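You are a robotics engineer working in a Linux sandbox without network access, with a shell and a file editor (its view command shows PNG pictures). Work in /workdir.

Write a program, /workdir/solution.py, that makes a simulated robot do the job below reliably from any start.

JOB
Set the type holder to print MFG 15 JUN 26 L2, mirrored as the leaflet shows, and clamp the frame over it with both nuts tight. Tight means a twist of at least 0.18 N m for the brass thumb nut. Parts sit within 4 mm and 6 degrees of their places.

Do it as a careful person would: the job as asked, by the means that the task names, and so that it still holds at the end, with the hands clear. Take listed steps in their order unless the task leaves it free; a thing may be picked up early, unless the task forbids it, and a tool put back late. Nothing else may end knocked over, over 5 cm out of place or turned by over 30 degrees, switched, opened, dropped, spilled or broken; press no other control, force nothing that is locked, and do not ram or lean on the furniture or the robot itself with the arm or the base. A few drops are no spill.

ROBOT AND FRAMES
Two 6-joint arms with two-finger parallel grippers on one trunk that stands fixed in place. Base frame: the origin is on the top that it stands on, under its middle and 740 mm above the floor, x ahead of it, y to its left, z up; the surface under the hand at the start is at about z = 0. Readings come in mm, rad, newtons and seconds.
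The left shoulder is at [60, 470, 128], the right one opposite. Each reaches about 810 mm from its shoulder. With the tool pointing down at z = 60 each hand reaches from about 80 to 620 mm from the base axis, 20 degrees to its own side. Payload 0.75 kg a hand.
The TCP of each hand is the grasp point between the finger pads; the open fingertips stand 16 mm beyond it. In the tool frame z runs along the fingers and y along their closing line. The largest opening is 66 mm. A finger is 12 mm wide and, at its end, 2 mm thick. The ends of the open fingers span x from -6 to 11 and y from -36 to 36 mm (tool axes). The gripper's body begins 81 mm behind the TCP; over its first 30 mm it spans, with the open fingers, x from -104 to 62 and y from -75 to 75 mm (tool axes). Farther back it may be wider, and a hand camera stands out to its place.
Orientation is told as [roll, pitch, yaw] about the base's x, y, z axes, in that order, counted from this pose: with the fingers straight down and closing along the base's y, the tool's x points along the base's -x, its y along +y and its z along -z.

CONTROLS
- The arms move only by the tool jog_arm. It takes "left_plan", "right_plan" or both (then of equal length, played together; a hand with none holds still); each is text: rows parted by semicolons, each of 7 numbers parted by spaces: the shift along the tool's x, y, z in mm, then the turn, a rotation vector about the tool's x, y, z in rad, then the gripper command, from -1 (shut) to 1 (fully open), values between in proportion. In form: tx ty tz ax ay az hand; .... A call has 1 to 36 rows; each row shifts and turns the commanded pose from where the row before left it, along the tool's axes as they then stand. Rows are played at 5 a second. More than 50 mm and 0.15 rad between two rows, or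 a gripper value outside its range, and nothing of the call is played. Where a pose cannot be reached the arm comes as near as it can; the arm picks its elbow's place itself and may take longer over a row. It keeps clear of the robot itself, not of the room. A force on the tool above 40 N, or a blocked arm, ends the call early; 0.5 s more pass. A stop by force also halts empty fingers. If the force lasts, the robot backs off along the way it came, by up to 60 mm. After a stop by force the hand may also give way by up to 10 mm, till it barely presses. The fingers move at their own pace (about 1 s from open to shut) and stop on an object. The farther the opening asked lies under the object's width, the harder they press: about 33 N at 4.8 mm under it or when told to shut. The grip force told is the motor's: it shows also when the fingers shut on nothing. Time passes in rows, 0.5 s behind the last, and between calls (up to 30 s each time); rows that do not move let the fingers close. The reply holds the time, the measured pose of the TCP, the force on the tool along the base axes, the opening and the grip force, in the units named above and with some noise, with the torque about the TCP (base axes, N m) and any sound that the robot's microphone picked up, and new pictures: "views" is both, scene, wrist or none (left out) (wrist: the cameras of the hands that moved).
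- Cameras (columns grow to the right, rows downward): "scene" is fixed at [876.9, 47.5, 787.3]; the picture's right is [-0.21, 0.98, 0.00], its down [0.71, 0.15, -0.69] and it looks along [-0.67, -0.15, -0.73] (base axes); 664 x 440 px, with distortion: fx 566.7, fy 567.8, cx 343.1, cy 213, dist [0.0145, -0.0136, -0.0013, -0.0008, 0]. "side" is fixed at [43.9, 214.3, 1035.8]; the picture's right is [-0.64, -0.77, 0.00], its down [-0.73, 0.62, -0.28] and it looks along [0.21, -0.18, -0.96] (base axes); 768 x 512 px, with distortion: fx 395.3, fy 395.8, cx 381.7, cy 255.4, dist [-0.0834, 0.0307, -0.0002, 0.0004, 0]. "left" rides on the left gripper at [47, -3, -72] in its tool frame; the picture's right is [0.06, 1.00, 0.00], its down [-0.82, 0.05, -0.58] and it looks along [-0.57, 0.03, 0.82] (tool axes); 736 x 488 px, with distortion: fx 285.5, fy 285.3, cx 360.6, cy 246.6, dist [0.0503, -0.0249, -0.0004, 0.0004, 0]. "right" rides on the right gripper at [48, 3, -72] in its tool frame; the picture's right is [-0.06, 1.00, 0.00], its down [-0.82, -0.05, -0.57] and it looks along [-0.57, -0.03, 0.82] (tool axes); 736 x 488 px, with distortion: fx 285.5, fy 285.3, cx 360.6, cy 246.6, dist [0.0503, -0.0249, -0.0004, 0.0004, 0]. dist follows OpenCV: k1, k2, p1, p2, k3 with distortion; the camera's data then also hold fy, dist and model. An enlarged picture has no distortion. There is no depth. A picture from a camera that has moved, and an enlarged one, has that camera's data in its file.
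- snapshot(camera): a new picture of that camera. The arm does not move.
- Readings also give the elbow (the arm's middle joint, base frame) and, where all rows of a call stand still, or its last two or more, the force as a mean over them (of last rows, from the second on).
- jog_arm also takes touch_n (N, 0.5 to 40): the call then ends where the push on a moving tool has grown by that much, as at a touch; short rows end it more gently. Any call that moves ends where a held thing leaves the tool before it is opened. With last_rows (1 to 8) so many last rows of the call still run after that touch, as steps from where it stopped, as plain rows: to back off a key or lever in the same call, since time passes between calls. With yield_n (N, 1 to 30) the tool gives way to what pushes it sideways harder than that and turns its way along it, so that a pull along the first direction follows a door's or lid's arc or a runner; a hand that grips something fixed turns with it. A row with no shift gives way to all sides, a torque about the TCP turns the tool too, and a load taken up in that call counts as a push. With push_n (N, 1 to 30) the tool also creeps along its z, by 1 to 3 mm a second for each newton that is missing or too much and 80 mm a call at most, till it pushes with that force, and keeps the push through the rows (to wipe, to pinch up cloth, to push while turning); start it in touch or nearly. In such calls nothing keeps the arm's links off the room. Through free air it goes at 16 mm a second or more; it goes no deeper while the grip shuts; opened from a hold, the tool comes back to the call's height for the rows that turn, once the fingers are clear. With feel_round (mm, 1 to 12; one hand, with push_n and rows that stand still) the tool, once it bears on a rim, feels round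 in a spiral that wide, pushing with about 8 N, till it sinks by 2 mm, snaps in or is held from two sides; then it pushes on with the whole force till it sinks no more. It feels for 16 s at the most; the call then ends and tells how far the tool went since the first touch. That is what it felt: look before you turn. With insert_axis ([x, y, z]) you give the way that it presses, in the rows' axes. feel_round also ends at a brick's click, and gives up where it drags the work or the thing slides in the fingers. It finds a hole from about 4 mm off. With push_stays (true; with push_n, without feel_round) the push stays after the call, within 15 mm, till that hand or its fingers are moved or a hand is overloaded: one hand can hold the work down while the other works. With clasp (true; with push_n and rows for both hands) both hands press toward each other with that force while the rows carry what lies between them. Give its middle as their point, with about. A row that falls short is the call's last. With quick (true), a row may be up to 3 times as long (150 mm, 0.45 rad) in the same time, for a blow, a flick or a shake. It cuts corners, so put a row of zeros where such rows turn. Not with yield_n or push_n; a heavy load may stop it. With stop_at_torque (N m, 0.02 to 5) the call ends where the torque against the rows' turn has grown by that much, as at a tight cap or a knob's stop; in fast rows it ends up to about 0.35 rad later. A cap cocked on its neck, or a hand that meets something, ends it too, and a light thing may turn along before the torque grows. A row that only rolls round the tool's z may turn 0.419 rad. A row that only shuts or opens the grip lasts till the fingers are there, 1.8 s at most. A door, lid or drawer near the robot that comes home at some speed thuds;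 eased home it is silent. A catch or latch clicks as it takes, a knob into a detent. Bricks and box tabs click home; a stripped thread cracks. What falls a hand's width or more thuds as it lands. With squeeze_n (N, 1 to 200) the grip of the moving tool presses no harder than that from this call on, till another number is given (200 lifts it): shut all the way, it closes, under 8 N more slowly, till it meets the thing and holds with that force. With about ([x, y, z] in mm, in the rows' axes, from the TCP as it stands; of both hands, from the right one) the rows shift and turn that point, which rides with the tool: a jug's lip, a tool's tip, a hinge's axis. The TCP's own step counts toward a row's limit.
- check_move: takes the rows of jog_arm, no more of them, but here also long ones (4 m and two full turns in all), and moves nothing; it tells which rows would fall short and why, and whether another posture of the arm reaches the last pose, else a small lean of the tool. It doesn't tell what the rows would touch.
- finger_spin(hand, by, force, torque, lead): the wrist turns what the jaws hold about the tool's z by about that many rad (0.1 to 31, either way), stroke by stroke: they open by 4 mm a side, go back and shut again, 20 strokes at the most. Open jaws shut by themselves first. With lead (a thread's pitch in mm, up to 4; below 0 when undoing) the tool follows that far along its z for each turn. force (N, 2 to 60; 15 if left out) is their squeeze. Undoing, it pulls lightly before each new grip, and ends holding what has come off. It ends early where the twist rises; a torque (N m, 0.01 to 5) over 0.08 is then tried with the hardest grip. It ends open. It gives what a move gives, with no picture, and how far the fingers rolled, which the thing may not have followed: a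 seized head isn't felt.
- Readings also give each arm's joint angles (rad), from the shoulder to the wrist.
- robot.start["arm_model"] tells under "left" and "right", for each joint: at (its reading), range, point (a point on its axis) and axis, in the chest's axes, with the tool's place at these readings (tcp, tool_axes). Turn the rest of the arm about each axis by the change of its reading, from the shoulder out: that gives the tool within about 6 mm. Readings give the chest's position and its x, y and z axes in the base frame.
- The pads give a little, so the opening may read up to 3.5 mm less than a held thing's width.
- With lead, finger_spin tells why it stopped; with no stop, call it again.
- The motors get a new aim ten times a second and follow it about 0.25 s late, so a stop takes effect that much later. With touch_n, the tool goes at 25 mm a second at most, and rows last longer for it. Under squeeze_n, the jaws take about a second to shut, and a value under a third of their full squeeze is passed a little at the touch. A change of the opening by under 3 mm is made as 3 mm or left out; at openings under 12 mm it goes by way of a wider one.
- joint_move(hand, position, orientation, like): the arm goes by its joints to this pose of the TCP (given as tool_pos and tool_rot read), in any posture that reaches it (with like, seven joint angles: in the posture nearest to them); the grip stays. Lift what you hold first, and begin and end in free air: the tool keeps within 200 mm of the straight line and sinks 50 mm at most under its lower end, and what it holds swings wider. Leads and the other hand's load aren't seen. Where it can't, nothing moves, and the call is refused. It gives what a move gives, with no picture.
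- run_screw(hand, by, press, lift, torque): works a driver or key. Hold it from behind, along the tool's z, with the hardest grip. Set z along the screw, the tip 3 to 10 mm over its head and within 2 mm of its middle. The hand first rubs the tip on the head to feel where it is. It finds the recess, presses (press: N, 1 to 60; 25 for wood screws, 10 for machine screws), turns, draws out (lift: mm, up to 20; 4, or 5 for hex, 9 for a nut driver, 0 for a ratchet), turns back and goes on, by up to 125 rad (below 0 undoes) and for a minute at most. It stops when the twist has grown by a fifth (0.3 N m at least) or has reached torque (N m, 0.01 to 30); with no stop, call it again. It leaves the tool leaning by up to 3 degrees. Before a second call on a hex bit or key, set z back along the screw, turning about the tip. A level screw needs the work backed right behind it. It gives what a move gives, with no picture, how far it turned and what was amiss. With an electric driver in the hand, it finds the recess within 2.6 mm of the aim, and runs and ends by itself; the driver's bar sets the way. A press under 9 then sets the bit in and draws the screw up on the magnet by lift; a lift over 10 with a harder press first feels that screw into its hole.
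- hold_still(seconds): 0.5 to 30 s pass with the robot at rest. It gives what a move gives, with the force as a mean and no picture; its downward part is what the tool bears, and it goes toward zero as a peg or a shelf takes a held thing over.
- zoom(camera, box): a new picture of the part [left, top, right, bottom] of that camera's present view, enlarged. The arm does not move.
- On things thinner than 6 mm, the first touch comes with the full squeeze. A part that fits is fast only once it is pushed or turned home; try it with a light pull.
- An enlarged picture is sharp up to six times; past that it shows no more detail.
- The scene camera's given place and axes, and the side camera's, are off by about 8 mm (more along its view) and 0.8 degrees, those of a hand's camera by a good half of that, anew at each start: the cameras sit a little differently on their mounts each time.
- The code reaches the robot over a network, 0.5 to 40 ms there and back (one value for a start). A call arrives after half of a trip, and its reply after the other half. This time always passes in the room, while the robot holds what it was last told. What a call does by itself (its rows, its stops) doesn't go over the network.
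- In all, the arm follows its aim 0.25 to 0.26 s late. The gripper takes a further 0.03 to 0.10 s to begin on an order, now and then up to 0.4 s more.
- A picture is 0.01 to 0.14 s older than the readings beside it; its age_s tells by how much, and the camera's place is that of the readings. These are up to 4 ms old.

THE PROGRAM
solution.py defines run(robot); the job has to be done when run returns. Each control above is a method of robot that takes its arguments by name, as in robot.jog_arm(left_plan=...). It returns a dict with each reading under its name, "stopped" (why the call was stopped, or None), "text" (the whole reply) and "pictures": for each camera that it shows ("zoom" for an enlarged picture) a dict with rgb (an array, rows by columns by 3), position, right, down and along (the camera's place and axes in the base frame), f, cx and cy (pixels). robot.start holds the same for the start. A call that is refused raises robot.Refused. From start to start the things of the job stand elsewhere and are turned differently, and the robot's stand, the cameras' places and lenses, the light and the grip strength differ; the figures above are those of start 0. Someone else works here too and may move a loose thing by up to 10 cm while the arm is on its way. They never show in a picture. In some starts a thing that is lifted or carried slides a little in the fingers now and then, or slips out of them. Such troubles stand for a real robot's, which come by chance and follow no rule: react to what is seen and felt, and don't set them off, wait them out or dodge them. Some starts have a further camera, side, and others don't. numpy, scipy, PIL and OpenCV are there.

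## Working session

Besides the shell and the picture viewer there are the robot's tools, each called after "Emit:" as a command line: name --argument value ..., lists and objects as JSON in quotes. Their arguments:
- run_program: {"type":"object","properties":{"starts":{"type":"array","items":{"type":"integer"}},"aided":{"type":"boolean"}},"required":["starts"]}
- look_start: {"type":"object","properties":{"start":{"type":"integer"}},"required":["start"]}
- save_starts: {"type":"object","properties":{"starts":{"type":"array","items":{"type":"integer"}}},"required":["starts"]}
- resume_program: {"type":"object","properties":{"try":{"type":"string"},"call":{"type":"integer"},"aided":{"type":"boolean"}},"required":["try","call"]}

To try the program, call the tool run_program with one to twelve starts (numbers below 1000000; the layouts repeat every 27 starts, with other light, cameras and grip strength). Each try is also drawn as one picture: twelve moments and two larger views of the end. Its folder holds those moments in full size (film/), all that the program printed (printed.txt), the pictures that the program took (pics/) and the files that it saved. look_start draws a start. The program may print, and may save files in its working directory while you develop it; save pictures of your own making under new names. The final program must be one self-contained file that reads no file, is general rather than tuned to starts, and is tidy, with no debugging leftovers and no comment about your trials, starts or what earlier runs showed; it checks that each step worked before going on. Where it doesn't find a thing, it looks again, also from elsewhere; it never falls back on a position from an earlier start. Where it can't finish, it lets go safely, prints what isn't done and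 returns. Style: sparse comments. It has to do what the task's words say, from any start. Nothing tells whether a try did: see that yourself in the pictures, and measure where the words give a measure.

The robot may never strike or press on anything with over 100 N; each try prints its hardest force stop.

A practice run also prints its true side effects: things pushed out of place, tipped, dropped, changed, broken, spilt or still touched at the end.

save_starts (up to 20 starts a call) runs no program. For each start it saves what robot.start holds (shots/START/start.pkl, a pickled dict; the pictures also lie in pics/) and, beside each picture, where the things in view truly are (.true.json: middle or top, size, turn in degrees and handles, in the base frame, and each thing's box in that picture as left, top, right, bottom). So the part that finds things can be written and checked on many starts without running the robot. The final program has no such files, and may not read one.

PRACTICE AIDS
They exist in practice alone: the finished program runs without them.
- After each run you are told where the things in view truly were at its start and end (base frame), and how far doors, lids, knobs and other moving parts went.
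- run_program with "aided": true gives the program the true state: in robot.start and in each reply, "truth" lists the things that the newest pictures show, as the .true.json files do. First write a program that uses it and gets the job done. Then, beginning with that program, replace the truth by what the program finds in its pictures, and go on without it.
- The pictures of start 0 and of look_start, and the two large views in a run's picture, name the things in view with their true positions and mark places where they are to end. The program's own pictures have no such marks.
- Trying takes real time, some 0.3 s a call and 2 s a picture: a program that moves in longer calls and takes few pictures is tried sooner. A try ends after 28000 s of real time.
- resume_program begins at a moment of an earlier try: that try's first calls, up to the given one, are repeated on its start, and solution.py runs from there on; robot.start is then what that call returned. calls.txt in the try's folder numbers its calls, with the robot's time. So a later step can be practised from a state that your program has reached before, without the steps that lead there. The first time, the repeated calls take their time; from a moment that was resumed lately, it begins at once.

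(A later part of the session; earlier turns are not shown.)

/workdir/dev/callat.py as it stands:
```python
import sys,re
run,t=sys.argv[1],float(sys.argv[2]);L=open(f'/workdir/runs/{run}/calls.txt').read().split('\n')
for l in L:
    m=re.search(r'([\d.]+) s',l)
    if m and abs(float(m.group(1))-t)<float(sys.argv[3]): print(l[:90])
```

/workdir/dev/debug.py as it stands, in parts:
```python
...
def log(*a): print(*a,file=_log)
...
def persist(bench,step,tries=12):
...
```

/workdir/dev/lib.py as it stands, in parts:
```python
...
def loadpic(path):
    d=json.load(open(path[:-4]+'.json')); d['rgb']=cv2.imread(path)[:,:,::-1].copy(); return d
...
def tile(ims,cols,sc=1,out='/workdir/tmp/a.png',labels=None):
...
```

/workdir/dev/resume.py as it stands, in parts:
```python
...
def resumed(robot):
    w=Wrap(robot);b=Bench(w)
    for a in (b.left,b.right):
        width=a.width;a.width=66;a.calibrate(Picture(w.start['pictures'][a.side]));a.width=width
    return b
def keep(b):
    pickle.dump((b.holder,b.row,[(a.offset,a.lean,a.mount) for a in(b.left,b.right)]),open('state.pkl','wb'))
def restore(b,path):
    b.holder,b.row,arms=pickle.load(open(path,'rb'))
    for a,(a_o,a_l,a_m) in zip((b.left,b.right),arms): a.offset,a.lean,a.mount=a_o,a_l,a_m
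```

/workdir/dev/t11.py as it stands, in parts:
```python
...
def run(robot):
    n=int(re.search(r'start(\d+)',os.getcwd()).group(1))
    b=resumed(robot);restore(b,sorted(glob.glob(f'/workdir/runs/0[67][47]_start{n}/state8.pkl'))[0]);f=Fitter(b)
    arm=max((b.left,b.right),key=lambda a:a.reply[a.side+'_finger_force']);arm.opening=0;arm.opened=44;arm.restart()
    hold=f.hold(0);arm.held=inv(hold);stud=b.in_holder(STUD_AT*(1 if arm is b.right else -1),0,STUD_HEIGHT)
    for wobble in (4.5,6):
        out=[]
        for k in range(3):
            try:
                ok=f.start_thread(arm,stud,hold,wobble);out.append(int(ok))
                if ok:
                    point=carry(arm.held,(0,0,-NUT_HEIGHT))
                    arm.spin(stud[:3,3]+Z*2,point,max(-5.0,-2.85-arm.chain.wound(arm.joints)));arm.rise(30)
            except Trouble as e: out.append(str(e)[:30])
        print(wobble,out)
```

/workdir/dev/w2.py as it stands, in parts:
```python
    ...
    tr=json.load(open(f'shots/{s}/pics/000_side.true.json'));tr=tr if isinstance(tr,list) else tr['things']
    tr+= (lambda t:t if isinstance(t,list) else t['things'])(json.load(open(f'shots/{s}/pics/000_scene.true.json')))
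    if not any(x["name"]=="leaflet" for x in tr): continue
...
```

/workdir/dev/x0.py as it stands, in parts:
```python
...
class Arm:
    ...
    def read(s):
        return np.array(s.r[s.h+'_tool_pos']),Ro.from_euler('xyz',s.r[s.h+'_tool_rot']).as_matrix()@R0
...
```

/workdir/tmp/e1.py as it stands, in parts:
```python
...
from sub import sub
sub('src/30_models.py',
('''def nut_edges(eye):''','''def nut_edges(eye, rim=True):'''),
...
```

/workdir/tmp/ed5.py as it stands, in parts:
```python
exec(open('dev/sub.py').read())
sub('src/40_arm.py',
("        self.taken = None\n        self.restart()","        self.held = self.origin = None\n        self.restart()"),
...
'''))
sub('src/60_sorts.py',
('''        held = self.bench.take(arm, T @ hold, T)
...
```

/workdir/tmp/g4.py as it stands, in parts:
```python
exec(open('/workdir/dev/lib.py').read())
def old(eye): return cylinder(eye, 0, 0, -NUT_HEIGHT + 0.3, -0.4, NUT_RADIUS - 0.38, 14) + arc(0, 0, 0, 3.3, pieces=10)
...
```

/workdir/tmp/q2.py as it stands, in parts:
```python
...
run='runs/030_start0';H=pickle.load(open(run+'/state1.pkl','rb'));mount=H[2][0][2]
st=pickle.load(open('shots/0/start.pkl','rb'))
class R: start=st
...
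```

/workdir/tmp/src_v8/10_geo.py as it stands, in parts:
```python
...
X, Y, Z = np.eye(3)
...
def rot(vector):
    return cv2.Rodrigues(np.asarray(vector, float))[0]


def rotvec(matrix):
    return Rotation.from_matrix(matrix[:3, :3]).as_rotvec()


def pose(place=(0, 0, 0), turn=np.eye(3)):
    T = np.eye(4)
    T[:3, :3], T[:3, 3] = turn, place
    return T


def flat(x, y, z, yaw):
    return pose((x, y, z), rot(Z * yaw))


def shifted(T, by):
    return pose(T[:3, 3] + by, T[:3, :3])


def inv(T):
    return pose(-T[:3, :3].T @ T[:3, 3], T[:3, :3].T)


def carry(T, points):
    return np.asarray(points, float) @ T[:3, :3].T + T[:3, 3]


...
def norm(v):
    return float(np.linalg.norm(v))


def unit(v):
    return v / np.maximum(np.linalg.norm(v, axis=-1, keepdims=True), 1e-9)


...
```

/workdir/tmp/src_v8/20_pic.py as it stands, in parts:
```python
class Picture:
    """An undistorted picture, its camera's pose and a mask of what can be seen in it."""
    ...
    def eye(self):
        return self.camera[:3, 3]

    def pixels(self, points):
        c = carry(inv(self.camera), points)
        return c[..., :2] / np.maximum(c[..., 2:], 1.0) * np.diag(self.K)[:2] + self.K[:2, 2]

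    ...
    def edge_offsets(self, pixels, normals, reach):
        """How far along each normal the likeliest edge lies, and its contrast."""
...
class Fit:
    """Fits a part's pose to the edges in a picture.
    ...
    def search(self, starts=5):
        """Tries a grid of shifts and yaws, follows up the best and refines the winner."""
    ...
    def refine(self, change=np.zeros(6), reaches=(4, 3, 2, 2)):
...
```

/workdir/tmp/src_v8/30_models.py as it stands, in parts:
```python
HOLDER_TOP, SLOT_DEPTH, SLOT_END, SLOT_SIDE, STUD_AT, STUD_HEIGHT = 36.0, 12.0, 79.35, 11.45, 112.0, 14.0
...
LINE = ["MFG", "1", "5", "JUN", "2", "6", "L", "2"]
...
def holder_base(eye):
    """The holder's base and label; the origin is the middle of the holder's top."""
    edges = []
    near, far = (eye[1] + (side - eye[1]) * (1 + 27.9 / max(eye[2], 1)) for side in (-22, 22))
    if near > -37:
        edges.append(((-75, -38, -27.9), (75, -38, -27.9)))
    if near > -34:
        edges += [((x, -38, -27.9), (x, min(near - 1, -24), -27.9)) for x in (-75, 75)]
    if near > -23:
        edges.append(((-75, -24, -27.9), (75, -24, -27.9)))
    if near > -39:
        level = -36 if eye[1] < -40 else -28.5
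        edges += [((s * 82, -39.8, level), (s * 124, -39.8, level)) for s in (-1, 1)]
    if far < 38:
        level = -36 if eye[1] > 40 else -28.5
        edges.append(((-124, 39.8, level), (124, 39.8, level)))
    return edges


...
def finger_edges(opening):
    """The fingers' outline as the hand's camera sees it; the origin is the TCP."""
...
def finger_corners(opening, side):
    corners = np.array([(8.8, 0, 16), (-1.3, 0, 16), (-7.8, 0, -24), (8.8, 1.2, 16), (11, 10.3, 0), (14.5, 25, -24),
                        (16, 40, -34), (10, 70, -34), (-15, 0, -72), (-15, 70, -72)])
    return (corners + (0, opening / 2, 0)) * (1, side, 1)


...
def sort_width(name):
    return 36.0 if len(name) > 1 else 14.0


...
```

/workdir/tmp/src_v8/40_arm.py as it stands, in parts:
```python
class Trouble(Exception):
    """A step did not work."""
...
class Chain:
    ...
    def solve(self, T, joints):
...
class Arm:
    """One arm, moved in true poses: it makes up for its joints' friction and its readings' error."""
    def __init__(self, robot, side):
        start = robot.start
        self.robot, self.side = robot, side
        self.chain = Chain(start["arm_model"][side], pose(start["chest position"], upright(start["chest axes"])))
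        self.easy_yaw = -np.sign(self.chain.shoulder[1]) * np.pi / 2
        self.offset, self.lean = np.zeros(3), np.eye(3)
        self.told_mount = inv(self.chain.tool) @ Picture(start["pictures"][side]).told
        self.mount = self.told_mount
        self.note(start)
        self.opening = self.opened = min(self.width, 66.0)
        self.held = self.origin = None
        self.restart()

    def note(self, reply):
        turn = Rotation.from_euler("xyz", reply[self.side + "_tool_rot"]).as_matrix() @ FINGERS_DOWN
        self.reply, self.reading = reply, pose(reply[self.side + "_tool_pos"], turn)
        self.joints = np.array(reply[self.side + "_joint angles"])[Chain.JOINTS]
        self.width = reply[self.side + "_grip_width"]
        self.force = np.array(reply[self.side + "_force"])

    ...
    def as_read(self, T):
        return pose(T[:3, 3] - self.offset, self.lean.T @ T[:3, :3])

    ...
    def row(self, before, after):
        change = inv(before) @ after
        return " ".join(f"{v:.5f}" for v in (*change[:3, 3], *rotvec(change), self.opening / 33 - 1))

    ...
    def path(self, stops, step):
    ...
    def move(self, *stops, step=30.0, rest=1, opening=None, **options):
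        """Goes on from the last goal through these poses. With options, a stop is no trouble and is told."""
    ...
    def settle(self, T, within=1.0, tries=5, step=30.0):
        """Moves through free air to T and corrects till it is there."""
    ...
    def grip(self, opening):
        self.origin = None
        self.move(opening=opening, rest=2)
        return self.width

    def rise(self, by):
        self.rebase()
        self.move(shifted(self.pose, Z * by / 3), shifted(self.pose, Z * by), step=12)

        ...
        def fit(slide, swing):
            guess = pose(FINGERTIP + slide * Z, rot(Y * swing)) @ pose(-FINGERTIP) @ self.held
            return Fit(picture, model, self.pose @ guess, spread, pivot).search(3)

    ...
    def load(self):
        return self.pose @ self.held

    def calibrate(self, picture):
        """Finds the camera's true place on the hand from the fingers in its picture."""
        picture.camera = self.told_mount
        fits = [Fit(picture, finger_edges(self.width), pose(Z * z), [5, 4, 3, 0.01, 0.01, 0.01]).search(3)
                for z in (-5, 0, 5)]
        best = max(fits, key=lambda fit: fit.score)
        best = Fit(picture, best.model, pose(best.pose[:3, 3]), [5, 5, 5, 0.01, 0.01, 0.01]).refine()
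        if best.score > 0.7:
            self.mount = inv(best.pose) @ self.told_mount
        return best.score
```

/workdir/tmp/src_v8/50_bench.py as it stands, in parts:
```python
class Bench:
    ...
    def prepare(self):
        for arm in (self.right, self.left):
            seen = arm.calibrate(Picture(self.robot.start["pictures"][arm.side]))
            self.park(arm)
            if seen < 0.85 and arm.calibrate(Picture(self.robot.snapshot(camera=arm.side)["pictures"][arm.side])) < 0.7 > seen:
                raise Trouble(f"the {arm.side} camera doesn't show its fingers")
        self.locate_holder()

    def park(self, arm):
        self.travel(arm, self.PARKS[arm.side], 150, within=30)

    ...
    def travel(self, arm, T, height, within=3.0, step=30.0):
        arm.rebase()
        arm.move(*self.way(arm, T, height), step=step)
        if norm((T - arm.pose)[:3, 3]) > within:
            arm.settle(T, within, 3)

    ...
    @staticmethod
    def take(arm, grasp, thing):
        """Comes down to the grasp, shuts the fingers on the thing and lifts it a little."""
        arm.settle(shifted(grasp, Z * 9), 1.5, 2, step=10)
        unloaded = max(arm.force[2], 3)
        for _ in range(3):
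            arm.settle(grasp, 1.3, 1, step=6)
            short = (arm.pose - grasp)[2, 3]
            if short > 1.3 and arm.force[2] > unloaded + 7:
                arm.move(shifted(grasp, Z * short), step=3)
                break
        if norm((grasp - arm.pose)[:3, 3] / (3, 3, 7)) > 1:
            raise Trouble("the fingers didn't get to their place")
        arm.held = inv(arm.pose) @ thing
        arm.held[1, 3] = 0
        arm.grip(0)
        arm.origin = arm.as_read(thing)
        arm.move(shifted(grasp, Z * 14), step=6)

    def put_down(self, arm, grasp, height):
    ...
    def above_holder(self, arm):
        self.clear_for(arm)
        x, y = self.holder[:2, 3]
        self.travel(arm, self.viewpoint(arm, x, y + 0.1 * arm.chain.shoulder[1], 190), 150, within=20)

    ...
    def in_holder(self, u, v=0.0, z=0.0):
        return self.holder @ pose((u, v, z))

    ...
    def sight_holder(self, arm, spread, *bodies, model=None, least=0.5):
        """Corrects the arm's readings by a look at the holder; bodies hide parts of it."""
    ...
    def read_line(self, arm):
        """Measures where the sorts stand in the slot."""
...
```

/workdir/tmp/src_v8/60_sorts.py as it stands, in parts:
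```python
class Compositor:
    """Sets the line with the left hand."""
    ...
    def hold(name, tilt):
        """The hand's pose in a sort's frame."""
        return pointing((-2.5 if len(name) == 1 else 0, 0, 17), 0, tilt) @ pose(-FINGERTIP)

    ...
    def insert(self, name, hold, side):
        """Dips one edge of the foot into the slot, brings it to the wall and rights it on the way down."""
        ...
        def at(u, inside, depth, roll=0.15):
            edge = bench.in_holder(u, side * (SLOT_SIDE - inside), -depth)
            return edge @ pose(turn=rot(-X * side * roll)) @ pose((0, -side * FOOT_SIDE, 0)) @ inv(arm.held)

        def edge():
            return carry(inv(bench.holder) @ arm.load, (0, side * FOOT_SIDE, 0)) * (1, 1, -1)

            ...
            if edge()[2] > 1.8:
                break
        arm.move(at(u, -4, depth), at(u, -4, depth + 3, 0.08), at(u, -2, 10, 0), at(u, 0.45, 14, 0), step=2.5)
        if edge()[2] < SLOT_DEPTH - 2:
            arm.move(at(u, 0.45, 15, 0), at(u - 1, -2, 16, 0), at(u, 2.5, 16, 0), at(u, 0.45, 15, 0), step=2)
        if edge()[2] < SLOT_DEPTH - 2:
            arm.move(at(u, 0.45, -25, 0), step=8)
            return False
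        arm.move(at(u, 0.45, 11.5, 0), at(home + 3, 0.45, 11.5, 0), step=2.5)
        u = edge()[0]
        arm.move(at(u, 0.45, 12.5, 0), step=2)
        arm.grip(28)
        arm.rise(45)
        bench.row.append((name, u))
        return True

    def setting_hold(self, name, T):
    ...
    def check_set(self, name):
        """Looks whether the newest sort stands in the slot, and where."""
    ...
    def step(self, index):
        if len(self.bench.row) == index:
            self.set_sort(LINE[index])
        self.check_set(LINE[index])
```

View /workdir/tmp/a.png

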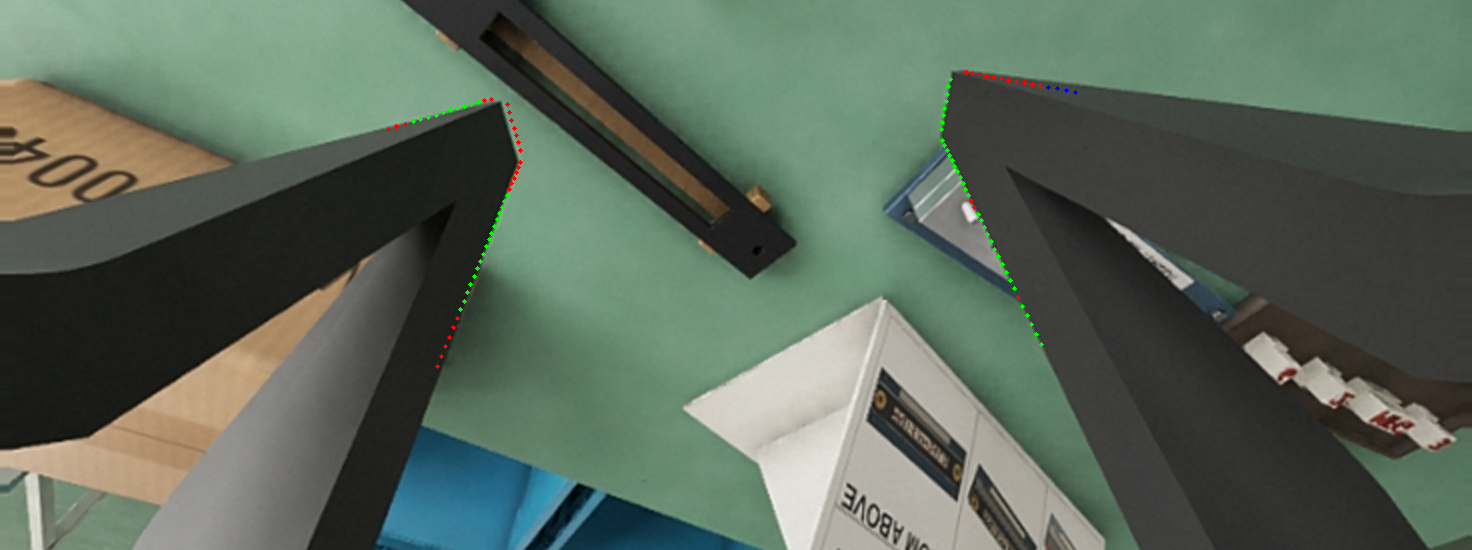

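```bash
cd /workdir && cat > tmp/c.py <<'E'
exec(open('/workdir/dev/lib.py').read())
import re,os
from multiprocessing import Pool
st=pickle.load(open('shots/0/start.pkl','rb'))
class R: start=st
arms={s:Arm(R,s) for s in('left','right')}
files={}
for f in sorted(glob.glob('runs/*/pics/000_left.png')):
    d=f.split('/')[1]
    if os.path.exists(f.replace('000_left','000_scene')): files.setdefault(int(re.search(r'start(\d+)',d).group(1)),f)
def one(job):
    n,s=job
    p=Picture(loadpic(files[n].replace('left',s)));p.camera=arms[s].told_mount
    m=finger_edges(66)
    fits=[Fit(p,m,pose(Z*z),[5,4,3,.01,.01,.01]).search(3) for z in(-5,0,5)]
    b=max(fits,key=lambda f:f.score)
    old=Fit(p,m,pose(b.pose[:3,3]),[5,5,5,.01,.01,.01]).refine()
    new=max((Fit(p,m,pose(f.pose[:3,3]),[5,5,5,.01,.01,.01]).refine(reaches=(8,8,6,4,3,2,2)) for f in fits),key=lambda f:f.score)
    return n,s,old.score,new.score,old.pose,new.pose
with Pool(8) as P: out=P.map(one,[(n,s) for n in files for s in arms])
print(len(out))
for n,s,a,b,A,B in out:
    if min(a,b)<0.85 or norm((A-B)[:3,3])>0.4: print(n,s,round(a,2),round(b,2),A[:3,3],B[:3,3],np.degrees(rotvec(B)))
T=np.array([o[5][:3,3] for o in out]);print(T.mean(0),T.std(0),abs(T).max(0))
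E
nproc; time python3 tmp/c.py
```

```text
2
182
6 right 0.84 0.85 [ 2.76 -2.35 -1.12] [ 2.76 -2.35 -1.12] [0.35 0.15 0.28]
19 right 0.7 0.71 [6.35 1.95 1.5 ] [6.35 1.95 1.49] [-0.15  0.37 -0.22]
26 right 0.82 0.83 [ 3.35  0.25 -1.05] [ 3.34  0.26 -1.02] [ 0.13  0.21 -0.27]
2 right 0.79 0.81 [ 1.33 -6.52 -2.35] [ 1.33 -6.49 -2.25] [ 0.67 -0.01  0.33]
17 left 0.82 0.82 [ 3.81 -0.68  0.3 ] [ 3.81 -0.68  0.3 ] [-0.12  0.48 -0.09]
21 left 0.81 0.81 [ 4.36  3.27 -4.5 ] [ 4.36  3.27 -4.49] [ 0.18 -0.04 -0.16]
52 left 0.8 0.79 [ 4.77 -1.5  -7.98] [ 4.76 -1.5  -8.04] [0.28 0.71 0.  ]
50 left 0.84 0.85 [ 5.1   1.33 -1.48] [ 5.1   1.34 -1.48] [-0.46  0.55  0.1 ]
50 right 0.76 0.76 [ 5.65  2.9  -3.18] [ 5.66  2.9  -3.17] [0.21 0.43 0.08]
56 left 0.72 0.71 [ 9.76 -3.36 -4.68] [ 9.75 -3.36 -4.69] [-0.    0.57 -0.19]
58 right 0.81 0.81 [ 5.81 -1.38 -5.88] [ 5.81 -1.38 -5.87] [0.08 0.77 0.16]
60 left 0.79 0.8 [ 6.61 -0.36 -2.04] [ 6.61 -0.37 -2.04] [-0.08  0.63  0.18]
61 right 0.77 0.79 [ 6.41  0.62 -5.02] [ 6.41  0.62 -5.04] [ 0.03  0.93 -0.1 ]
63 left 0.81 0.85 [ 5.64 -0.97 -7.19] [ 5.65 -0.97 -7.04] [0.02 0.76 0.11]
118 right 0.82 0.82 [ 3.37  0.98 -4.41] [ 3.38  0.98 -4.42] [ 0.04  0.6  -0.15]
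132 left 0.77 0.77 [ 7.4  -3.31 -3.16] [ 7.4  -3.31 -3.21] [-0.01  0.8  -0.04]
133 right 0.78 0.78 [ 4.22  2.56 -8.31] [ 4.22  2.56 -8.3 ] [ 0.23  0.49 -0.43]
137 left 0.61 0.57 [ 0.32  4.57 -1.88] [0.53 4.64 0.9 ] [-0.37  0.27 -0.12]
143 left 0.78 0.78 [ 5.21  3.11 -5.2 ] [ 5.21  3.11 -5.31] [-0.37  0.03  0.03]
143 right 0.7 0.72 [ 6.53  5.17 -3.36] [ 6.52  5.17 -3.41] [-0.27  0.47 -0.1 ]
146 right 0.75 0.75 [ 6.19  5.28 -5.31] [ 6.19  5.29 -5.32] [ 0.37 -0.11 -0.38]
148 right 0.84 0.84 [ 2.02  0.04 -0.67] [ 2.02  0.04 -0.68] [ 0.2   0.02 -0.08]
150 left 0.72 0.69 [ 6.48  7.46 -4.34] [ 6.39  7.61 -5.08] [-0.48 -0.09  0.19]
151 left 0.76 0.83 [  5.12   3.65 -10.8 ] [  5.04   3.66 -11.29] [-0.93  0.72  0.07]
155 left 0.84 0.84 [ 5.54 -1.48 -1.84] [ 5.54 -1.49 -1.84] [-0.06  0.64  0.03]
158 left 0.81 0.83 [ 5.71  1.23 -0.92] [ 5.7   1.23 -0.93] [-0.24  0.71 -0.03]
162 right 0.65 0.68 [ 9.02  1.13 -5.35] [ 9.02  1.12 -5.38] [ 0.01  0.87 -0.04]
163 left 0.82 0.82 [5.91 0.65 2.34] [5.91 0.65 2.35] [0.04 0.48 0.1 ]
[ 0.1   0.07 -0.28] [3.71 2.72 4.28] [10.29  7.62 12.62]
real	0m21.390s
user	0m39.302s
sys	0m1.760s
```

```bash
cd /workdir && cat > tmp/ba.py <<'E'
exec(open('/workdir/dev/lib.py').read())
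import re,os
from scipy.optimize import least_squares
from scipy.sparse import lil_matrix
st=pickle.load(open('shots/0/start.pkl','rb'))
class R: start=st
arms={s:Arm(R,s) for s in('left','right')}
files={}
for f in sorted(glob.glob('runs/*/pics/000_left.png')):
    if os.path.exists(f.replace('000_left','000_scene')): files.setdefault(int(re.search(r'start(\d+)',f).group(1)),f)
m=finger_edges(66);E=np.array(m(None),float)
data=[]
for n in files:
  for s in arms:
    p=Picture(loadpic(files[n].replace('left',s)));p.camera=arms[s].told_mount
    fits=[Fit(p,m,pose(Z*z),[5,4,3,.01,.01,.01]).search(3) for z in(-5,0,5)]
    b=max(fits,key=lambda f:f.score);b=Fit(p,m,pose(b.pose[:3,3]),[5,5,5,.01,.01,.01]).refine()
    obs=[]
    for k,e in enumerate(E):
        t=np.linspace(.1,.9,14)[:,None];P=e[0]+t*(e[1]-e[0]);pix=p.pixels(carry(b.pose,P));d=unit(pix[-1]-pix[0]);nor=np.tile([d[1],-d[0]],(len(t),1))
        off,con=p.edge_offsets(pix,nor,4);ok=con>4
        obs.append((pix+nor*off[:,None])[ok])
    data.append((n,s,p.K@inv(p.camera)[:3],np.r_[b.pose[:3,3],rotvec(b.pose)],obs,b.score))
pickle.dump((E,data),open('tmp/ba.pkl','wb'))
E
python3 tmp/ba.py; cat > tmp/ba2.py <<'E'
exec(open('/workdir/dev/lib.py').read())
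from scipy.optimize import least_squares
E,data=pickle.load(open('tmp/ba.pkl','rb'))
def res(M,x,obs,EE):
    T=pose(x[:3],rot(x[3:]));out=[]
    for e,o in zip(EE,obs):
        c=np.c_[carry(T,e),np.ones(2)]@M.T;q=c[:,:2]/c[:,2:];d=unit(q[1]-q[0]);out.append((o-q[0])@[d[1],-d[0]])
    return out
def edges(w):
    w=w.reshape(3,2,3);return np.concatenate([E[:3]+w*(1,-1,1),E[3:]+w])
# residual per edge vs x offset
rows=[]
for n,s,M,x,obs,sc in data:
    r=res(M,x,obs,E);rows.append([x[0],x[1],x[2]]+[np.median(a) if len(a)>5 else np.nan for a in r]+[np.polyfit(np.linspace(-.5,.5,len(a)),a,1)[0] if len(a)>12 else np.nan for a in r])
rows=np.array(rows)
for lo,hi in((-12,-5),(-5,-2),(-2,1),(1,3),(3,5),(5,7),(7,12)):
    k=(rows[:,0]>=lo)&(rows[:,0]<hi);print(lo,hi,k.sum(),np.nanmedian(rows[k,3:],0))
w=np.zeros(18);X=np.array([d[3] for d in data]);X0=X.copy()
S=np.array([4,4,4,.008,.008,.008])
for it in range(8):
    H=np.eye(18)/9;g=-w/9;keep=[];cost=[]
    for i,(n,s,M,x,obs,sc) in enumerate(data):
        f=lambda x,w:np.concatenate(res(M,x,obs,edges(w)))
        r=f(X[i],w);A=np.array([(f(X[i]+d,w)-r)/d.sum() for d in np.diag(S*1e-3)]).T;B=np.array([(f(X[i],w+d)-r)/1e-3 for d in np.eye(18)*1e-3]).T
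        W=1/(1+(r/(1.5 if it<3 else .7))**2)**2/.5**2/4;cost.append((abs(r)<.9).mean())
        Haa=A.T@(A*W[:,None])+np.diag(S**-2.);Hab=A.T@(B*W[:,None]);ga=-A.T@(W*r)-X[i]/S**2
        H+=B.T@(B*W[:,None])-Hab.T@np.linalg.solve(Haa,Hab);g+=-B.T@(W*r)-Hab.T@np.linalg.solve(Haa,ga);keep.append((Haa,Hab,ga))
    dw=np.linalg.solve(H,g);w+=dw
    for i,(Haa,Hab,ga) in enumerate(keep): X[i]+=np.linalg.solve(Haa,ga-Hab@dw)
    print(it,np.mean(cost),np.percentile(cost,[0,2,10]))
print(edges(w)[3:]-(0,33,0));print(X.mean(0)*[1,1,1,57,57,57],X.std(0)*[1,1,1,57,57,57],X0.mean(0)*[1,1,1,57,57,57],X0.std(0)*[1,1,1,57,57,57]);print(np.corrcoef(X.T).round(2))
E
python3 tmp/ba2.py
```

```text
-12 -5 18 [ 0.01 -0.    0.   -0.05  0.02 -0.04  0.04 -0.09 -0.28 -0.16  0.34  0.26]
-5 -2 28 [-0.1   0.03 -0.08  0.07 -0.03  0.05  0.2  -0.06 -0.65 -0.13  0.1   0.56]
-2 1 61 [-0.22  0.04 -0.26  0.29 -0.04  0.18  0.03  0.15 -1.08 -0.14 -0.06  1.  ]
1 3 36 [-0.37  0.04 -0.27  0.28 -0.03  0.4   0.    0.17 -1.4  -0.07 -0.09  1.46]
3 5 20 [-0.59  0.04 -0.27  0.42 -0.05  0.55  0.12  0.32 -1.44  0.02 -0.21  1.91]
5 7 16 [-0.37  0.03 -0.4   1.2  -0.04  0.27  0.02  0.32 -1.72 -0.18 -0.85  1.68]
7 12 3 [-1.45  0.02 -0.11  0.05 -0.04  1.6  -0.07  2.06 -1.97  0.06 -0.11  2.48]
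0 0.9027610084732344 [0.53 0.59 0.75]
1 0.945466265107744 [0.51 0.67 0.8 ]
2 0.9870407539811374 [0.51 0.9  0.98]
3 0.9869693967669232 [0.51 0.9  0.98]
4 0.9867153944582737 [0.53 0.9  0.98]
5 0.9865813023598958 [0.51 0.89 0.98]
6 0.9865872487944138 [0.51 0.89 0.98]
7 0.9866586060086282 [0.51 0.89 0.98]
[[[  9.64  -3.04   7.55]
  [ -0.37  -3.41   6.69]]

 [[  5.65  -3.82  13.28]
  [ -7.19  -0.44 -24.25]]

 [[ 11.08  -4.68  13.99]
  [ 14.47   2.32  -2.65]]]
[ 0.15  0.06 -0.25  0.03  0.   -0.02] [3.46 2.6  3.97 0.22 0.13 0.24] [ 0.1   0.06 -0.29  0.05  0.18 -0.  ] [3.71 2.71 4.26 0.41 0.31 0.23]
[[ 1.    0.13 -0.57  0.05  0.28  0.01]
 [ 0.13  1.   -0.12 -0.39 -0.02 -0.16]
 [-0.57 -0.12  1.   -0.01 -0.11  0.08]
 [ 0.05 -0.39 -0.01  1.   -0.02 -0.25]
 [ 0.28 -0.02 -0.11 -0.02  1.    0.1 ]
 [ 0.01 -0.16  0.08 -0.25  0.1   1.  ]]
```

```bash
cd /workdir && python3 - <<'E'
s=open('tmp/ba2.py').read()
s=s.replace("H=np.eye(18)/9;g=-w/9;","P=np.ones(18)/16;P[[1,4]]=1e6;H=np.diag(P);g=-w*P;")
s+='''
pickle.dump((edges(w),X),open('tmp/ba_out.pkl','wb'))
for e in edges(w)[3:]-(0,33,0):
    d=e[1]-e[0]
    print('line',e[0],unit(d),[ (e[0]+d*(z-e[0][2])/d[2]).round(2) for z in (16,0,-24)] if abs(unit(d)[2])>.3 else '')
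D=X-X0
print(np.percentile(abs(D[:,:3]),[50,90,100],axis=0),np.percentile(abs(D[:,3:])*57,[50,90,100],axis=0))
for d,x,c in zip(data,X,cost):
    if d[5]<.75 or c<.9: print(d[0],d[1],round(d[5],2),round(c,2),d[3]*[1,1,1,57,57,57],x*[1,1,1,57,57,57])
'''
open('tmp/ba3.py','w').write(s)
E
python3 tmp/ba3.py | tail -36
```

```text
4 0.9869091443400614 [0.51 0.9  0.98]
5 0.9866442306822907 [0.5  0.89 0.98]
6 0.9867155878965052 [0.5  0.89 0.98]
7 0.9867902156497044 [0.51 0.89 0.98]
[[[  8.79   0.    15.31]
  [ -1.31  -0.    15.42]]

 [[ -0.46  -0.33  15.69]
  [-13.18   2.98 -21.92]]

 [[  8.98   0.66  15.81]
  [ 12.34   7.75  -0.81]]]
[-0.02  0.06 -0.01  0.03  0.   -0.02] [3.79 2.84 4.37 0.22 0.12 0.24] [ 0.1   0.06 -0.29  0.05  0.18 -0.  ] [3.71 2.71 4.26 0.41 0.31 0.23]
[[ 1.    0.15 -0.57  0.03  0.27  0.  ]
 [ 0.15  1.   -0.13 -0.42 -0.02 -0.13]
 [-0.57 -0.13  1.    0.01 -0.11  0.08]
 [ 0.03 -0.42  0.01  1.   -0.02 -0.25]
 [ 0.27 -0.02 -0.11 -0.02  1.    0.1 ]
 [ 0.   -0.13  0.08 -0.25  0.1   1.  ]]
line [ 8.79  0.   15.31] [-1.   -0.    0.01] 
line [-0.46 -0.33 15.69] [-0.32  0.08 -0.94] [array([-0.36, -0.36, 16.  ]), array([-5.77,  1.05,  0.  ]), array([-13.89,   3.16, -24.  ])]
line [ 8.98  0.66 15.81] [ 0.18  0.39 -0.9 ] [array([ 8.94,  0.58, 16.  ]), array([12.18,  7.41,  0.  ]), array([ 17.03,  17.65, -24.  ])]
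[[0.12 0.11 0.36]
 [0.24 0.26 0.6 ]
 [0.33 0.46 0.91]] [[0.25 0.24 0.11]
 [0.54 0.57 0.26]
 [0.95 0.77 0.44]]
6 right 0.84 0.89 [ 2.76 -2.35 -1.12  0.34  0.15  0.28] [ 2.65 -2.61 -1.24  0.05  0.    0.01]
19 right 0.7 0.99 [ 6.35  1.95  1.5  -0.16  0.36 -0.21] [ 6.35  1.95  0.85  0.03  0.14 -0.16]
56 left 0.72 0.83 [ 9.76 -3.36 -4.68  0.01  0.57 -0.19] [ 9.93 -3.24 -4.16  0.3  -0.09  0.11]
137 left 0.61 0.51 [ 0.32  4.57 -1.88 -0.4   0.3   0.15] [ 0.34  4.74 -1.45  0.04 -0.08  0.04]
143 right 0.7 0.96 [ 6.53  5.17 -3.36 -0.24  0.43 -0.1 ] [ 6.58  5.39 -3.68 -0.32 -0.02  0.2 ]
146 right 0.75 0.83 [ 6.19  5.28 -5.31  0.38 -0.13 -0.39] [ 6.26  5.53 -6.19 -0.01 -0.05 -0.26]
150 left 0.72 0.99 [ 6.48  7.46 -4.34 -0.41 -0.24 -0.29] [ 6.31  7.78 -4.49 -0.16  0.07 -0.11]
162 right 0.65 0.99 [ 9.02  1.13 -5.35 -0.02  0.79 -0.02] [ 9.18  0.9  -5.55  0.09  0.1  -0.42]
163 right 0.87 0.89 [ 0.03  0.01  1.94  0.3   0.07 -0.32] [-0.18 -0.09  2.25  0.17  0.02 -0.48]
```

```bash
cd /workdir && python3 - <<'E'
import sys;sys.path.insert(0,'/workdir/dev');from sub import sub
sub('src/30_models.py',('''    edges = []
    for side in (-1, 1):
        front, back, root, shoulder, heel = finger_corners(opening, side)[:5]
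        edges += [(front, back), (back, root), (shoulder, heel)]
    return lambda eye: edges
''','''    edges = np.array([[(8.8, 0, 16), (-1.3, 0, 16)], [(-0.5, -0.3, 16.3), (-13.2, 3, -21.3)],
                      [(9, 0.7, 16.4), (12.3, 7.7, -0.2)]]) + (0, opening / 2, 0)
    return lambda eye: np.vstack([edges, edges * (1, -1, 1)])
'''))
sub('src/40_arm.py',('''        self.mount = self.told_mount
        self.note(start)''','''        self.mount, self.mount_score = self.told_mount, 0.6
        self.note(start)'''),
('''        """Finds the camera's true place on the hand from the fingers in its picture."""''','''        """Finds the camera's true place on the hand from the fingers in its picture. Gives the best score so far."""'''),
('''[5, 4, 3, 0.01, 0.01, 0.01]).search(3)
                for z in (-5, 0, 5)]''','''[5, 4, 3, 0.01, 0.01, 0.01]).search(3)
                for z in (-10, -5, 0, 5, 10)]'''),
('''        if best.score > 0.7:
            self.mount = inv(best.pose) @ self.told_mount
        return best.score''','''        if best.score > self.mount_score:
            self.mount, self.mount_score = inv(best.pose) @ self.told_mount, best.score
        return self.mount_score'''))
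E
cat > tmp/c.py <<'E'
exec(open('/workdir/dev/lib.py').read())
import re,os
from multiprocessing import Pool
st=pickle.load(open('shots/0/start.pkl','rb'))
class R: start=st
E,data=pickle.load(open('tmp/ba.pkl','rb'));old={(d[0],d[1]):d[3] for d in data}
files={}
for f in sorted(glob.glob('runs/*/pics/000_left.png')):
    if os.path.exists(f.replace('000_left','000_scene')): files.setdefault(int(re.search(r'start(\d+)',f).group(1)),f)
def one(job):
    n,s=job;a=Arm(R,s);a.mount_score=0
    sc=a.calibrate(Picture(loadpic(files[n].replace('left',s))));T=a.told_mount@inv(a.mount)
    return n,s,sc,np.r_[T[:3,3],rotvec(T)]
with Pool(2) as P: out=P.map(one,[(n,s) for n in files for s in('left','right')])
k=np.array([1,1,1,57,57,57])
for n,s,sc,x in out:
    if sc<.9 or abs(x-old[n,s])[:3].max()>1.2: print(n,s,round(sc,2),x*k,old[n,s]*k)
X=np.array([o[3] for o in out])*k;D=np.array([o[3]-old[o[0],o[1]] for o in out])*k
print(X.mean(0),X.std(0),D.mean(0),D.std(0),np.percentile([o[2] for o in out],[1,5,10,50]))
E
python3 tmp/c.py; sed -n 150,215p src/50_bench.py
```

```text
19 right 0.98 [ 6.34  1.95  0.3   0.06  0.24 -0.16] [ 6.35  1.95  1.5  -0.16  0.36 -0.21]
137 left 0.97 [ 4.1   1.47 -9.06  0.05 -0.19 -0.23] [ 0.32  4.57 -1.88 -0.4   0.3   0.15]
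146 right 0.96 [ 6.4   5.58 -7.3  -0.3   0.18 -0.3 ] [ 6.19  5.28 -5.31  0.38 -0.13 -0.39]
[ 0.    0.05 -0.63  0.05  0.01 -0.01] [3.8  2.81 4.42 0.27 0.18 0.25] [-0.1  -0.01 -0.34  0.   -0.18 -0.  ] [0.3  0.29 0.58 0.36 0.28 0.17] [0.94 0.95 0.96 0.99]
        middle = rough.pose[:2, 3] if rough else np.array([240.0, -20.0])
        for aside in ((0, 40), (-50, 60), (60, 60)):
            self.travel(arm, self.viewpoint(arm, *(middle + aside), 200), 200, within=15)
            fit = find_holder(arm.look(), 0.05)
            if fit:
                break
        else:
            raise Trouble("the holder wasn't found")
        level = levelling(fit.pose[:3, 2]) @ fit.pose[:3, :3]
        yaw = yaw_of(rough.pose if rough else level)
        reach = rot(Z * yaw) @ fit.pose[:3, :3].T @ (fit.pose - arm.pose)[:3, 3]
        self.holder = flat(*(arm.pose[:3, 3] + reach)[:2], HOLDER_TOP, yaw)
        arm.correct(self.holder @ inv(fit.pose))

    def above_holder(self, arm):
        self.clear_for(arm)
        x, y = self.holder[:2, 3]
        self.travel(arm, self.viewpoint(arm, x, y + 0.1 * arm.chain.shoulder[1], 190), 150, within=20)

    def take_bearings(self, arm):
        """Corrects an arm's readings by a look at the holder from well above."""
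        self.above_holder(arm)
        self.sight_holder(arm, 12)

    def in_holder(self, u, v=0.0, z=0.0):
        return self.holder @ pose((u, v, z))

    def beside_holder(self, T, size=(126, 36)):
        return bool((abs(carry(inv(self.holder), T[:3, 3])[:2]) > size).any())

    def look_past_holder(self, arm, *zoom):
        picture = arm.look(*zoom)
        picture.free = picture.without(carry(self.holder, block(-126, 126, -40, 40, -36, -28)),
                                       carry(self.holder, block(-126, 126, -22, 22, -28, 18)), grow=0)
        return picture

    def look_past_studs(self, arm, *zoom):
        picture = arm.look(*zoom)
        tops = product((-STUD_AT, STUD_AT), [0], (FRAME_THICKNESS + NUT_HEIGHT, STUD_HEIGHT + NUT_HEIGHT))
        picture.free = picture.without(*(carry(self.in_holder(*top), nut_corners()) for top in tops))
        return picture

    def row_bodies(self):
        return [carry(self.in_holder(u, 0, -SLOT_DEPTH), sort_corners(name)) for name, u in self.row]

    def sight_holder(self, arm, spread, *bodies, model=None, least=0.5):
        """Corrects the arm's readings by a look at the holder; bodies hide parts of it."""
        picture = arm.look()
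        turn = 0.004 + spread / 300
        free = picture.without(*bodies, *([] if model else self.row_bodies()))
        fit = Fit(picture, model or holder_edges, self.holder, [spread, spread, spread, turn, turn, turn],
                  carry(inv(self.holder), arm.pose[:3, 3]), free).search()
        if fit.score < least or fit.count < 40:
            raise Trouble("the holder wasn't seen clearly")
        arm.correct(self.holder @ inv(fit.pose))
        picture.camera = arm.pose @ arm.mount
        return picture

    def read_line(self, arm):
        """Measures where the sorts stand in the slot."""
        picture = arm.look(self.holder[:3, 3], 200)
        seen = Fit(picture, holder_edges, self.holder, [2, 2, 2, 0.01, 0.01, 0.01], free=picture.without(*self.row_bodies()))
        seen = seen.search(2).pose
        for k, (name, u) in enumerate(self.row):
            fit = Fit(picture, lambda eye: glyph_edges(eye, name), seen @ pose((u, 0, -SLOT_DEPTH)),
                      [1.5, 0.6, 0.2, 0.003, 0.003, 0.02], (0, 0, SORT_HEIGHT)).search(2)
```

```bash
cd /workdir && cat > dev/gaps.py <<'E'
import sys,glob,re,numpy as np
np.set_printoptions(precision=1,suppress=True,linewidth=200)
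W=np.array([36,14,14,36,14,14,14,14]);packed=79.35-np.cumsum(W)+W/2;A=[]
for f in sorted(sum((glob.glob(f'/workdir/runs/{r}_*/log.txt') for r in sys.argv[1:]),[])):
    g=np.full(8,np.nan);k=-1
    for l in open(f):
        m=re.match(r'## step (\d)',l)
        if m:k=int(m[1])
        m=re.search(r'check_set<.*H:\[\s*(-?[\d.]+)',l)
        if m:g[k]=packed[k]-float(m[1])
    A.append(g)
    if np.nanmax(g)>3.5 or g[6]>1.8: print(f.split('/')[-2],g)
A=np.array(A);print(len(A));print(np.nanpercentile(A,[0,50,90,100],axis=0))
E
python3 dev/gaps.py 044 046 056 067 074 087; grep -n "def sort_width" -A3 src/*.py; sed -n 215,230p src/50_bench.py; grep -n "read_line" -B6 -A10 src/70_frame.py
```

```text
044_start26 [ 0.7  0.2  0.2  3.4  0.4  0.2  2.3 -0.2]
046_start58 [-0.2 -1.6 -0.3 -0.9  0.   0.9  2.   1.8]
046_start60 [-0.2  0.1  0.1 -0.5 -2.   0.2  2.1  1.9]
067_start134 [ 0.8  0.1 -0.8 -0.8  0.8  0.6  2.3  0.2]
074_start141 [ 1.5 -0.7  1.5  0.7 -0.2  0.4  4.   0.1]
074_start145 [0.1 1.3 3.4 3.9 5.3 3.1 4.8 1.8]
087_start159 [ 0.4  3.4  8.4 11.7 11.3 10.8 11.   nan]
72
[[-1.3 -1.6 -1.1 -2.1 -2.  -0.3  0.  -2. ]
 [ 0.2 -0.2 -0.2 -0.7  0.   0.3  0.3 -0.1]
 [ 1.3  1.   1.2  0.8  1.2  1.6  1.7  1.5]
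 [ 2.5  3.4  8.4 11.7 11.3 10.8 11.   2.6]]
src/30_models.py:178:def sort_width(name):
src/30_models.py-179-    return 36.0 if len(name) > 1 else 14.0
src/30_models.py-180-
src/30_models.py-181-
                      [1.5, 0.6, 0.2, 0.003, 0.003, 0.02], (0, 0, SORT_HEIGHT)).search(2)
            if fit.score < 0.4:
                raise Trouble(f"{name} isn't seen in the line")
            self.row[k] = name, u + fit.change[0]
137-        return bench.holder @ inv(holder) @ fit.pose, bool((abs(ends) < (2.5, 2, 4)).all())
138-
139-    def fit_frame(self):
140-        T = None
141-        if self.rest is None:
142-            self.bench.take_bearings(self.arm)
143:            self.bench.read_line(self.arm)
144-        else:
145-            T, seated = self.on_holder()
146-            if seated:
147-                return
148-        hold = self.pick(self.locate() if T is None else T)
149-        if not (any(self.lay(hold) for _ in range(3)) and self.on_holder()[1]):
150-            raise Trouble("the frame isn't down over the studs")
```

```bash
cd /workdir && python3 - <<'E'
import sys;sys.path.insert(0,'/workdir/dev');from sub import sub
sub('src/30_models.py',('''    return 36.0 if len(name) > 1 else 14.0
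''','''    return 36.0 if len(name) > 1 else 14.0


def packed_place(index):
    """Where along the slot that sort stands in a line without gaps."""
    return SLOT_END - sum(map(sort_width, LINE[:index])) - sort_width(LINE[index]) / 2
'''))
sub('src/40_arm.py',('self.told_mount, 0.6\n','self.told_mount, 0.0\n'))
sub('src/50_bench.py',('''            seen = arm.calibrate(Picture(self.robot.start["pictures"][arm.side]))
            self.park(arm)
            if seen < 0.85 and arm.calibrate(Picture(self.robot.snapshot(camera=arm.side)["pictures"][arm.side])) < 0.7 > seen:
                raise Trouble(f"the {arm.side} camera doesn't show its fingers")
''','''            arm.calibrate(Picture(self.robot.start["pictures"][arm.side]))
            self.travel(arm, self.PARKS[arm.side] @ flat(0, 0, 0, 0.1 * (self.setbacks % 4)), 150, within=30)
            if arm.mount_score < 0.9:
                arm.calibrate(Picture(self.robot.snapshot(camera=arm.side)["pictures"][arm.side]))
            if arm.mount_score < 0.7:
                raise Trouble(f"the {arm.side} camera doesn't show its fingers")
'''),
('''    def take(arm, grasp, thing):''','''    def take(arm, grasp, thing, lift=14):'''),
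('''        arm.origin = arm.as_read(thing)
        arm.move(shifted(grasp, Z * 14), step=6)
''','''        if lift:
            arm.origin = arm.as_read(thing)
            arm.move(shifted(grasp, Z * lift), step=6)
'''))
sub('src/40_arm.py',(''' in its picture. Gives the best score so far."""''',''' in its picture, and keeps the best fit."""'''),
('''best.score
        return self.mount_score''','''best.score'''))
sub('src/60_sorts.py',('''        arm.move(at(u, 0.45, 11.5, 0), at(home + 3, 0.45, 11.5, 0), step=2.5)
        u = edge()[0]
        arm.move(at(u, 0.45, 12.5, 0), step=2)
        arm.grip(28)
        arm.rise(45)
        bench.row.append((name, u))
        return True
''','''        arm.move(at(u, 0.45, 11.5, 0), step=2.5, rest=0)
        arm.origin = None
        bench.row.append((name, home - 1))
        self.push_home(name)
        return True

    def push_home(self, name):
        """Slides the held sort along the slot till the line is closed up, and leaves it there."""
        arm, bench = self.arm, self.bench
        home, u = packed_place(len(bench.row) - 1), -np.inf
        for beyond in (2.5, 5, 7.5):
            arm.move(bench.in_holder(home + beyond, 0, 0.5 - SLOT_DEPTH) @ inv(arm.held), step=2.5)
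            before, u = u, (inv(bench.holder) @ arm.load)[0, 3]
            if u > home or u < before + 0.5:
                break
        bench.row[-1] = name, u
        arm.move(bench.in_holder(u + 1.5, 0, -0.5 - SLOT_DEPTH) @ inv(arm.held), step=2)
        arm.grip(28)
        arm.rise(45)

    def close_up(self, name):
        """Takes hold of the newest sort where it stands and pushes the line together with it."""
        T = self.bench.in_holder(self.bench.row[-1][1], 0, -SLOT_DEPTH)
        grasp = T @ self.hold(name, 0.2)
        self.arm.settle(shifted(grasp, Z * 22), 2, 3, step=10)
        self.bench.take(self.arm, grasp, T, lift=0)
        self.push_home(name)
'''),
('''        self.check_set(LINE[index])
''','''        self.check_set(LINE[index])
        for _ in range(2):
            if self.bench.row[-1][1] < packed_place(index) - 2.5:
                self.close_up(LINE[index])
                self.check_set(LINE[index])
'''))
E
tail -12 src/60_sorts.py; grep -n "calibrate" src/*.py dev/resume.py; cat > dev/t12.py <<'E'
import glob
def run(robot):
    n=int(re.search(r'start(\d+)',os.getcwd()).group(1))
    b=resumed(robot);restore(b,f'/workdir/runs/087_start{n}/state7.pkl');c=Compositor(b)
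    b.left.opening=28
    for k in (6,7):
        print(persist(b,partial(c.step,k)),[round(packed_place(i)-u,1) for i,(n,u) in enumerate(b.row)])
    b.above_holder(b.left);b.sight_holder(b.left,8);b.read_line(b.left);print([round(packed_place(i)-u,1) for i,(n,u) in enumerate(b.row)])
E
grep -n "## step 7" -B4 runs/087_start159/log.txt | head -5 | cut -c1-120; python3 dev/build.py dev/resume.py dev/t12.py dev/debug.py
```

```text
        if fit.score < 0.35:
            raise Trouble(f"{name} isn't seen in the slot")
        bench.row.append((name, (inv(bench.holder) @ fit.pose)[0, 3]))

    def step(self, index):
        if len(self.bench.row) == index:
            self.set_sort(LINE[index])
        self.check_set(LINE[index])
        for _ in range(2):
            if self.bench.row[-1][1] < packed_place(index) - 2.5:
                self.close_up(LINE[index])
                self.check_set(LINE[index])
src/40_arm.py:293:    def calibrate(self, picture):
src/50_bench.py:17:            arm.calibrate(Picture(self.robot.start["pictures"][arm.side]))
src/50_bench.py:20:                arm.calibrate(Picture(self.robot.snapshot(camera=arm.side)["pictures"][arm.side]))
dev/resume.py:11:        width=a.width;a.width=66;a.calibrate(Picture(w.start['pictures'][a.side]));a.width=width
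240-280 l insert<<genexpr> at[286.8  69.4  59.6] miss[ 0.2  1.  -0.1][ 0.  -0.1 -0.3] F[ 4.2 -9.2 -0.9] w27.9 g0 
241-282 l rise<insert at[286.4  71.  101.5] miss[-0.4  1.6 -3.1][0.3 0.2 0.1] F[-0.3  0.1 -4.7] w27.9 g0 
242-   fit249 sight_holder<check_set s0.84 n218 d[-0.1  1.3  0.3][-0.7  0.1  0.2] e[0.3 0.3 0.3] 
243-   fit250 check_set<step s0.79 n249 d[-1.3 -0.2 -1.2][ 1.1 -1.8  0.1] e[0.1 0.  0.2] H:[-66.7   0.3 -13.1] [ 1.1 -1.
244:## step 7
```

```bash
cd /workdir && sed -i 's/arm.move(at(u, 0.45, 11.5, 0), step=2.5, rest=0)/arm.move(at(u, 0.45, 11.5, 0), step=2.5)/' src/60_sorts.py && python3 dev/build.py dev/resume.py dev/t12.py dev/debug.py && python3 dev/callat.py 087_start159 282 2
```

```text
230 280.1 s jog_arm
231 281.8 s jog_arm
232 281.8 s snapshot
233 282.0 s zoom
234 282.2 s check_move
```

Emit:
resume_program --try "087_start159" --call 231

```text
start 159: the program crashed; ended at 350 s after 64 calls; force stops 0; side effects: none; picture: runs/088_start159/film.png
truly, at the start (base frame, mm): mfg type middle [317.0, 324.0, 19.0], turned -107.0 degrees; figure one type middle [193.0, 300.0, 19.0], turned -107.0 degrees; figure five type middle [230.0, 228.0, 19.0], turned -107.0 degrees; june type middle [280.0, 395.0, 19.0], turned -107.0 degrees; figure two type middle [227.0, 411.0, 19.0], turned -107.0 degrees; figure six type middle [284.0, 212.0, 19.0], turned -107.0 degrees; letter l type middle [264.0, 340.0, 19.0], turned -107.0 degrees; figure two type middle [301.0, 268.0, 19.0], turned -107.0 degrees; clamp frame middle [334.0, -294.0, 17.0], turned -112.0 degrees; brass thumb nut middle [359.0, -83.0, 6.0], turned -86.0 degrees; brass thumb nut middle [447.0, -207.0, 6.0], turned 63.0 degrees; figure three type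 middle [334.0, 379.0, 19.0], turned -107.0 degrees; july type middle [247.0, 284.0, 19.0], turned -107.0 degrees; type case middle [255.0, 312.0, 6.0], turned -107.0 degrees; figure seven type middle [210.0, 356.0, 19.0], turned -107.0 degrees; leaflet middle [577.0, 51.0, 133.0], turned -88.0 degrees
truly, at the end (base frame, mm): mfg type middle [285.0, -61.0, 39.0], turned -90.0 degrees; figure one type middle [285.0, -36.0, 39.0], turned -90.0 degrees; figure five type middle [285.0, -22.0, 39.0], turned -90.0 degrees; june type middle [285.0, 3.0, 39.0], turned -90.0 degrees; figure two type middle [285.0, 28.0, 39.0], turned -90.0 degrees; figure six type middle [285.0, 42.0, 39.0], turned -90.0 degrees; letter l type middle [285.0, 56.0, 39.0], turned -90.0 degrees; figure two type middle [285.0, 70.0, 39.0], turned -90.0 degrees; clamp frame middle [334.0, -294.0, 17.0], turned -112.0 degrees; brass thumb nut middle [359.0, -83.0, 6.0], turned -86.0 degrees; brass thumb nut middle [447.0, -207.0, 6.0], turned 63.0 degrees; frame rest middle [334.0, -294.0, 7.0], turned -112.0 degrees; exp type middle [177.0, 244.0, 19.0], turned -107.0 degrees; july type middle [247.0, 284.0, 19.0], turned -107.0 degrees; leaflet middle [577.0, 51.0, 133.0], turned -88.0 degrees; type case middle [255.0, 312.0, 6.0], turned -107.0 degrees
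True [np.float64(0.4), np.float64(3.5), np.float64(8.4), np.float64(11.7), np.float64(11.4), np.float64(10.9), np.float64(0.5)]
True [np.float64(0.4), np.float64(3.5), np.float64(8.4), np.float64(11.7), np.float64(11.4), np.float64(10.9), np.float64(0.5), np.float64(-0.3)]
Traceback (most recent call last):
  File "solution.py", line 2085, in run
    b.above_holder(b.left);b.sight_holder(b.left,8);b.read_line(b.left);print([round(packed_place(i)-u,1) for i,(n,u) in enumerate(b.row)])
                                                    ~~~~~~~~~~~^^^^^^^^
  File "solution.py", line 1278, in read_line
    raise Trouble(f"{name} isn't seen in the line")
<run_path>.Trouble: 6 isn't seen in the line
```

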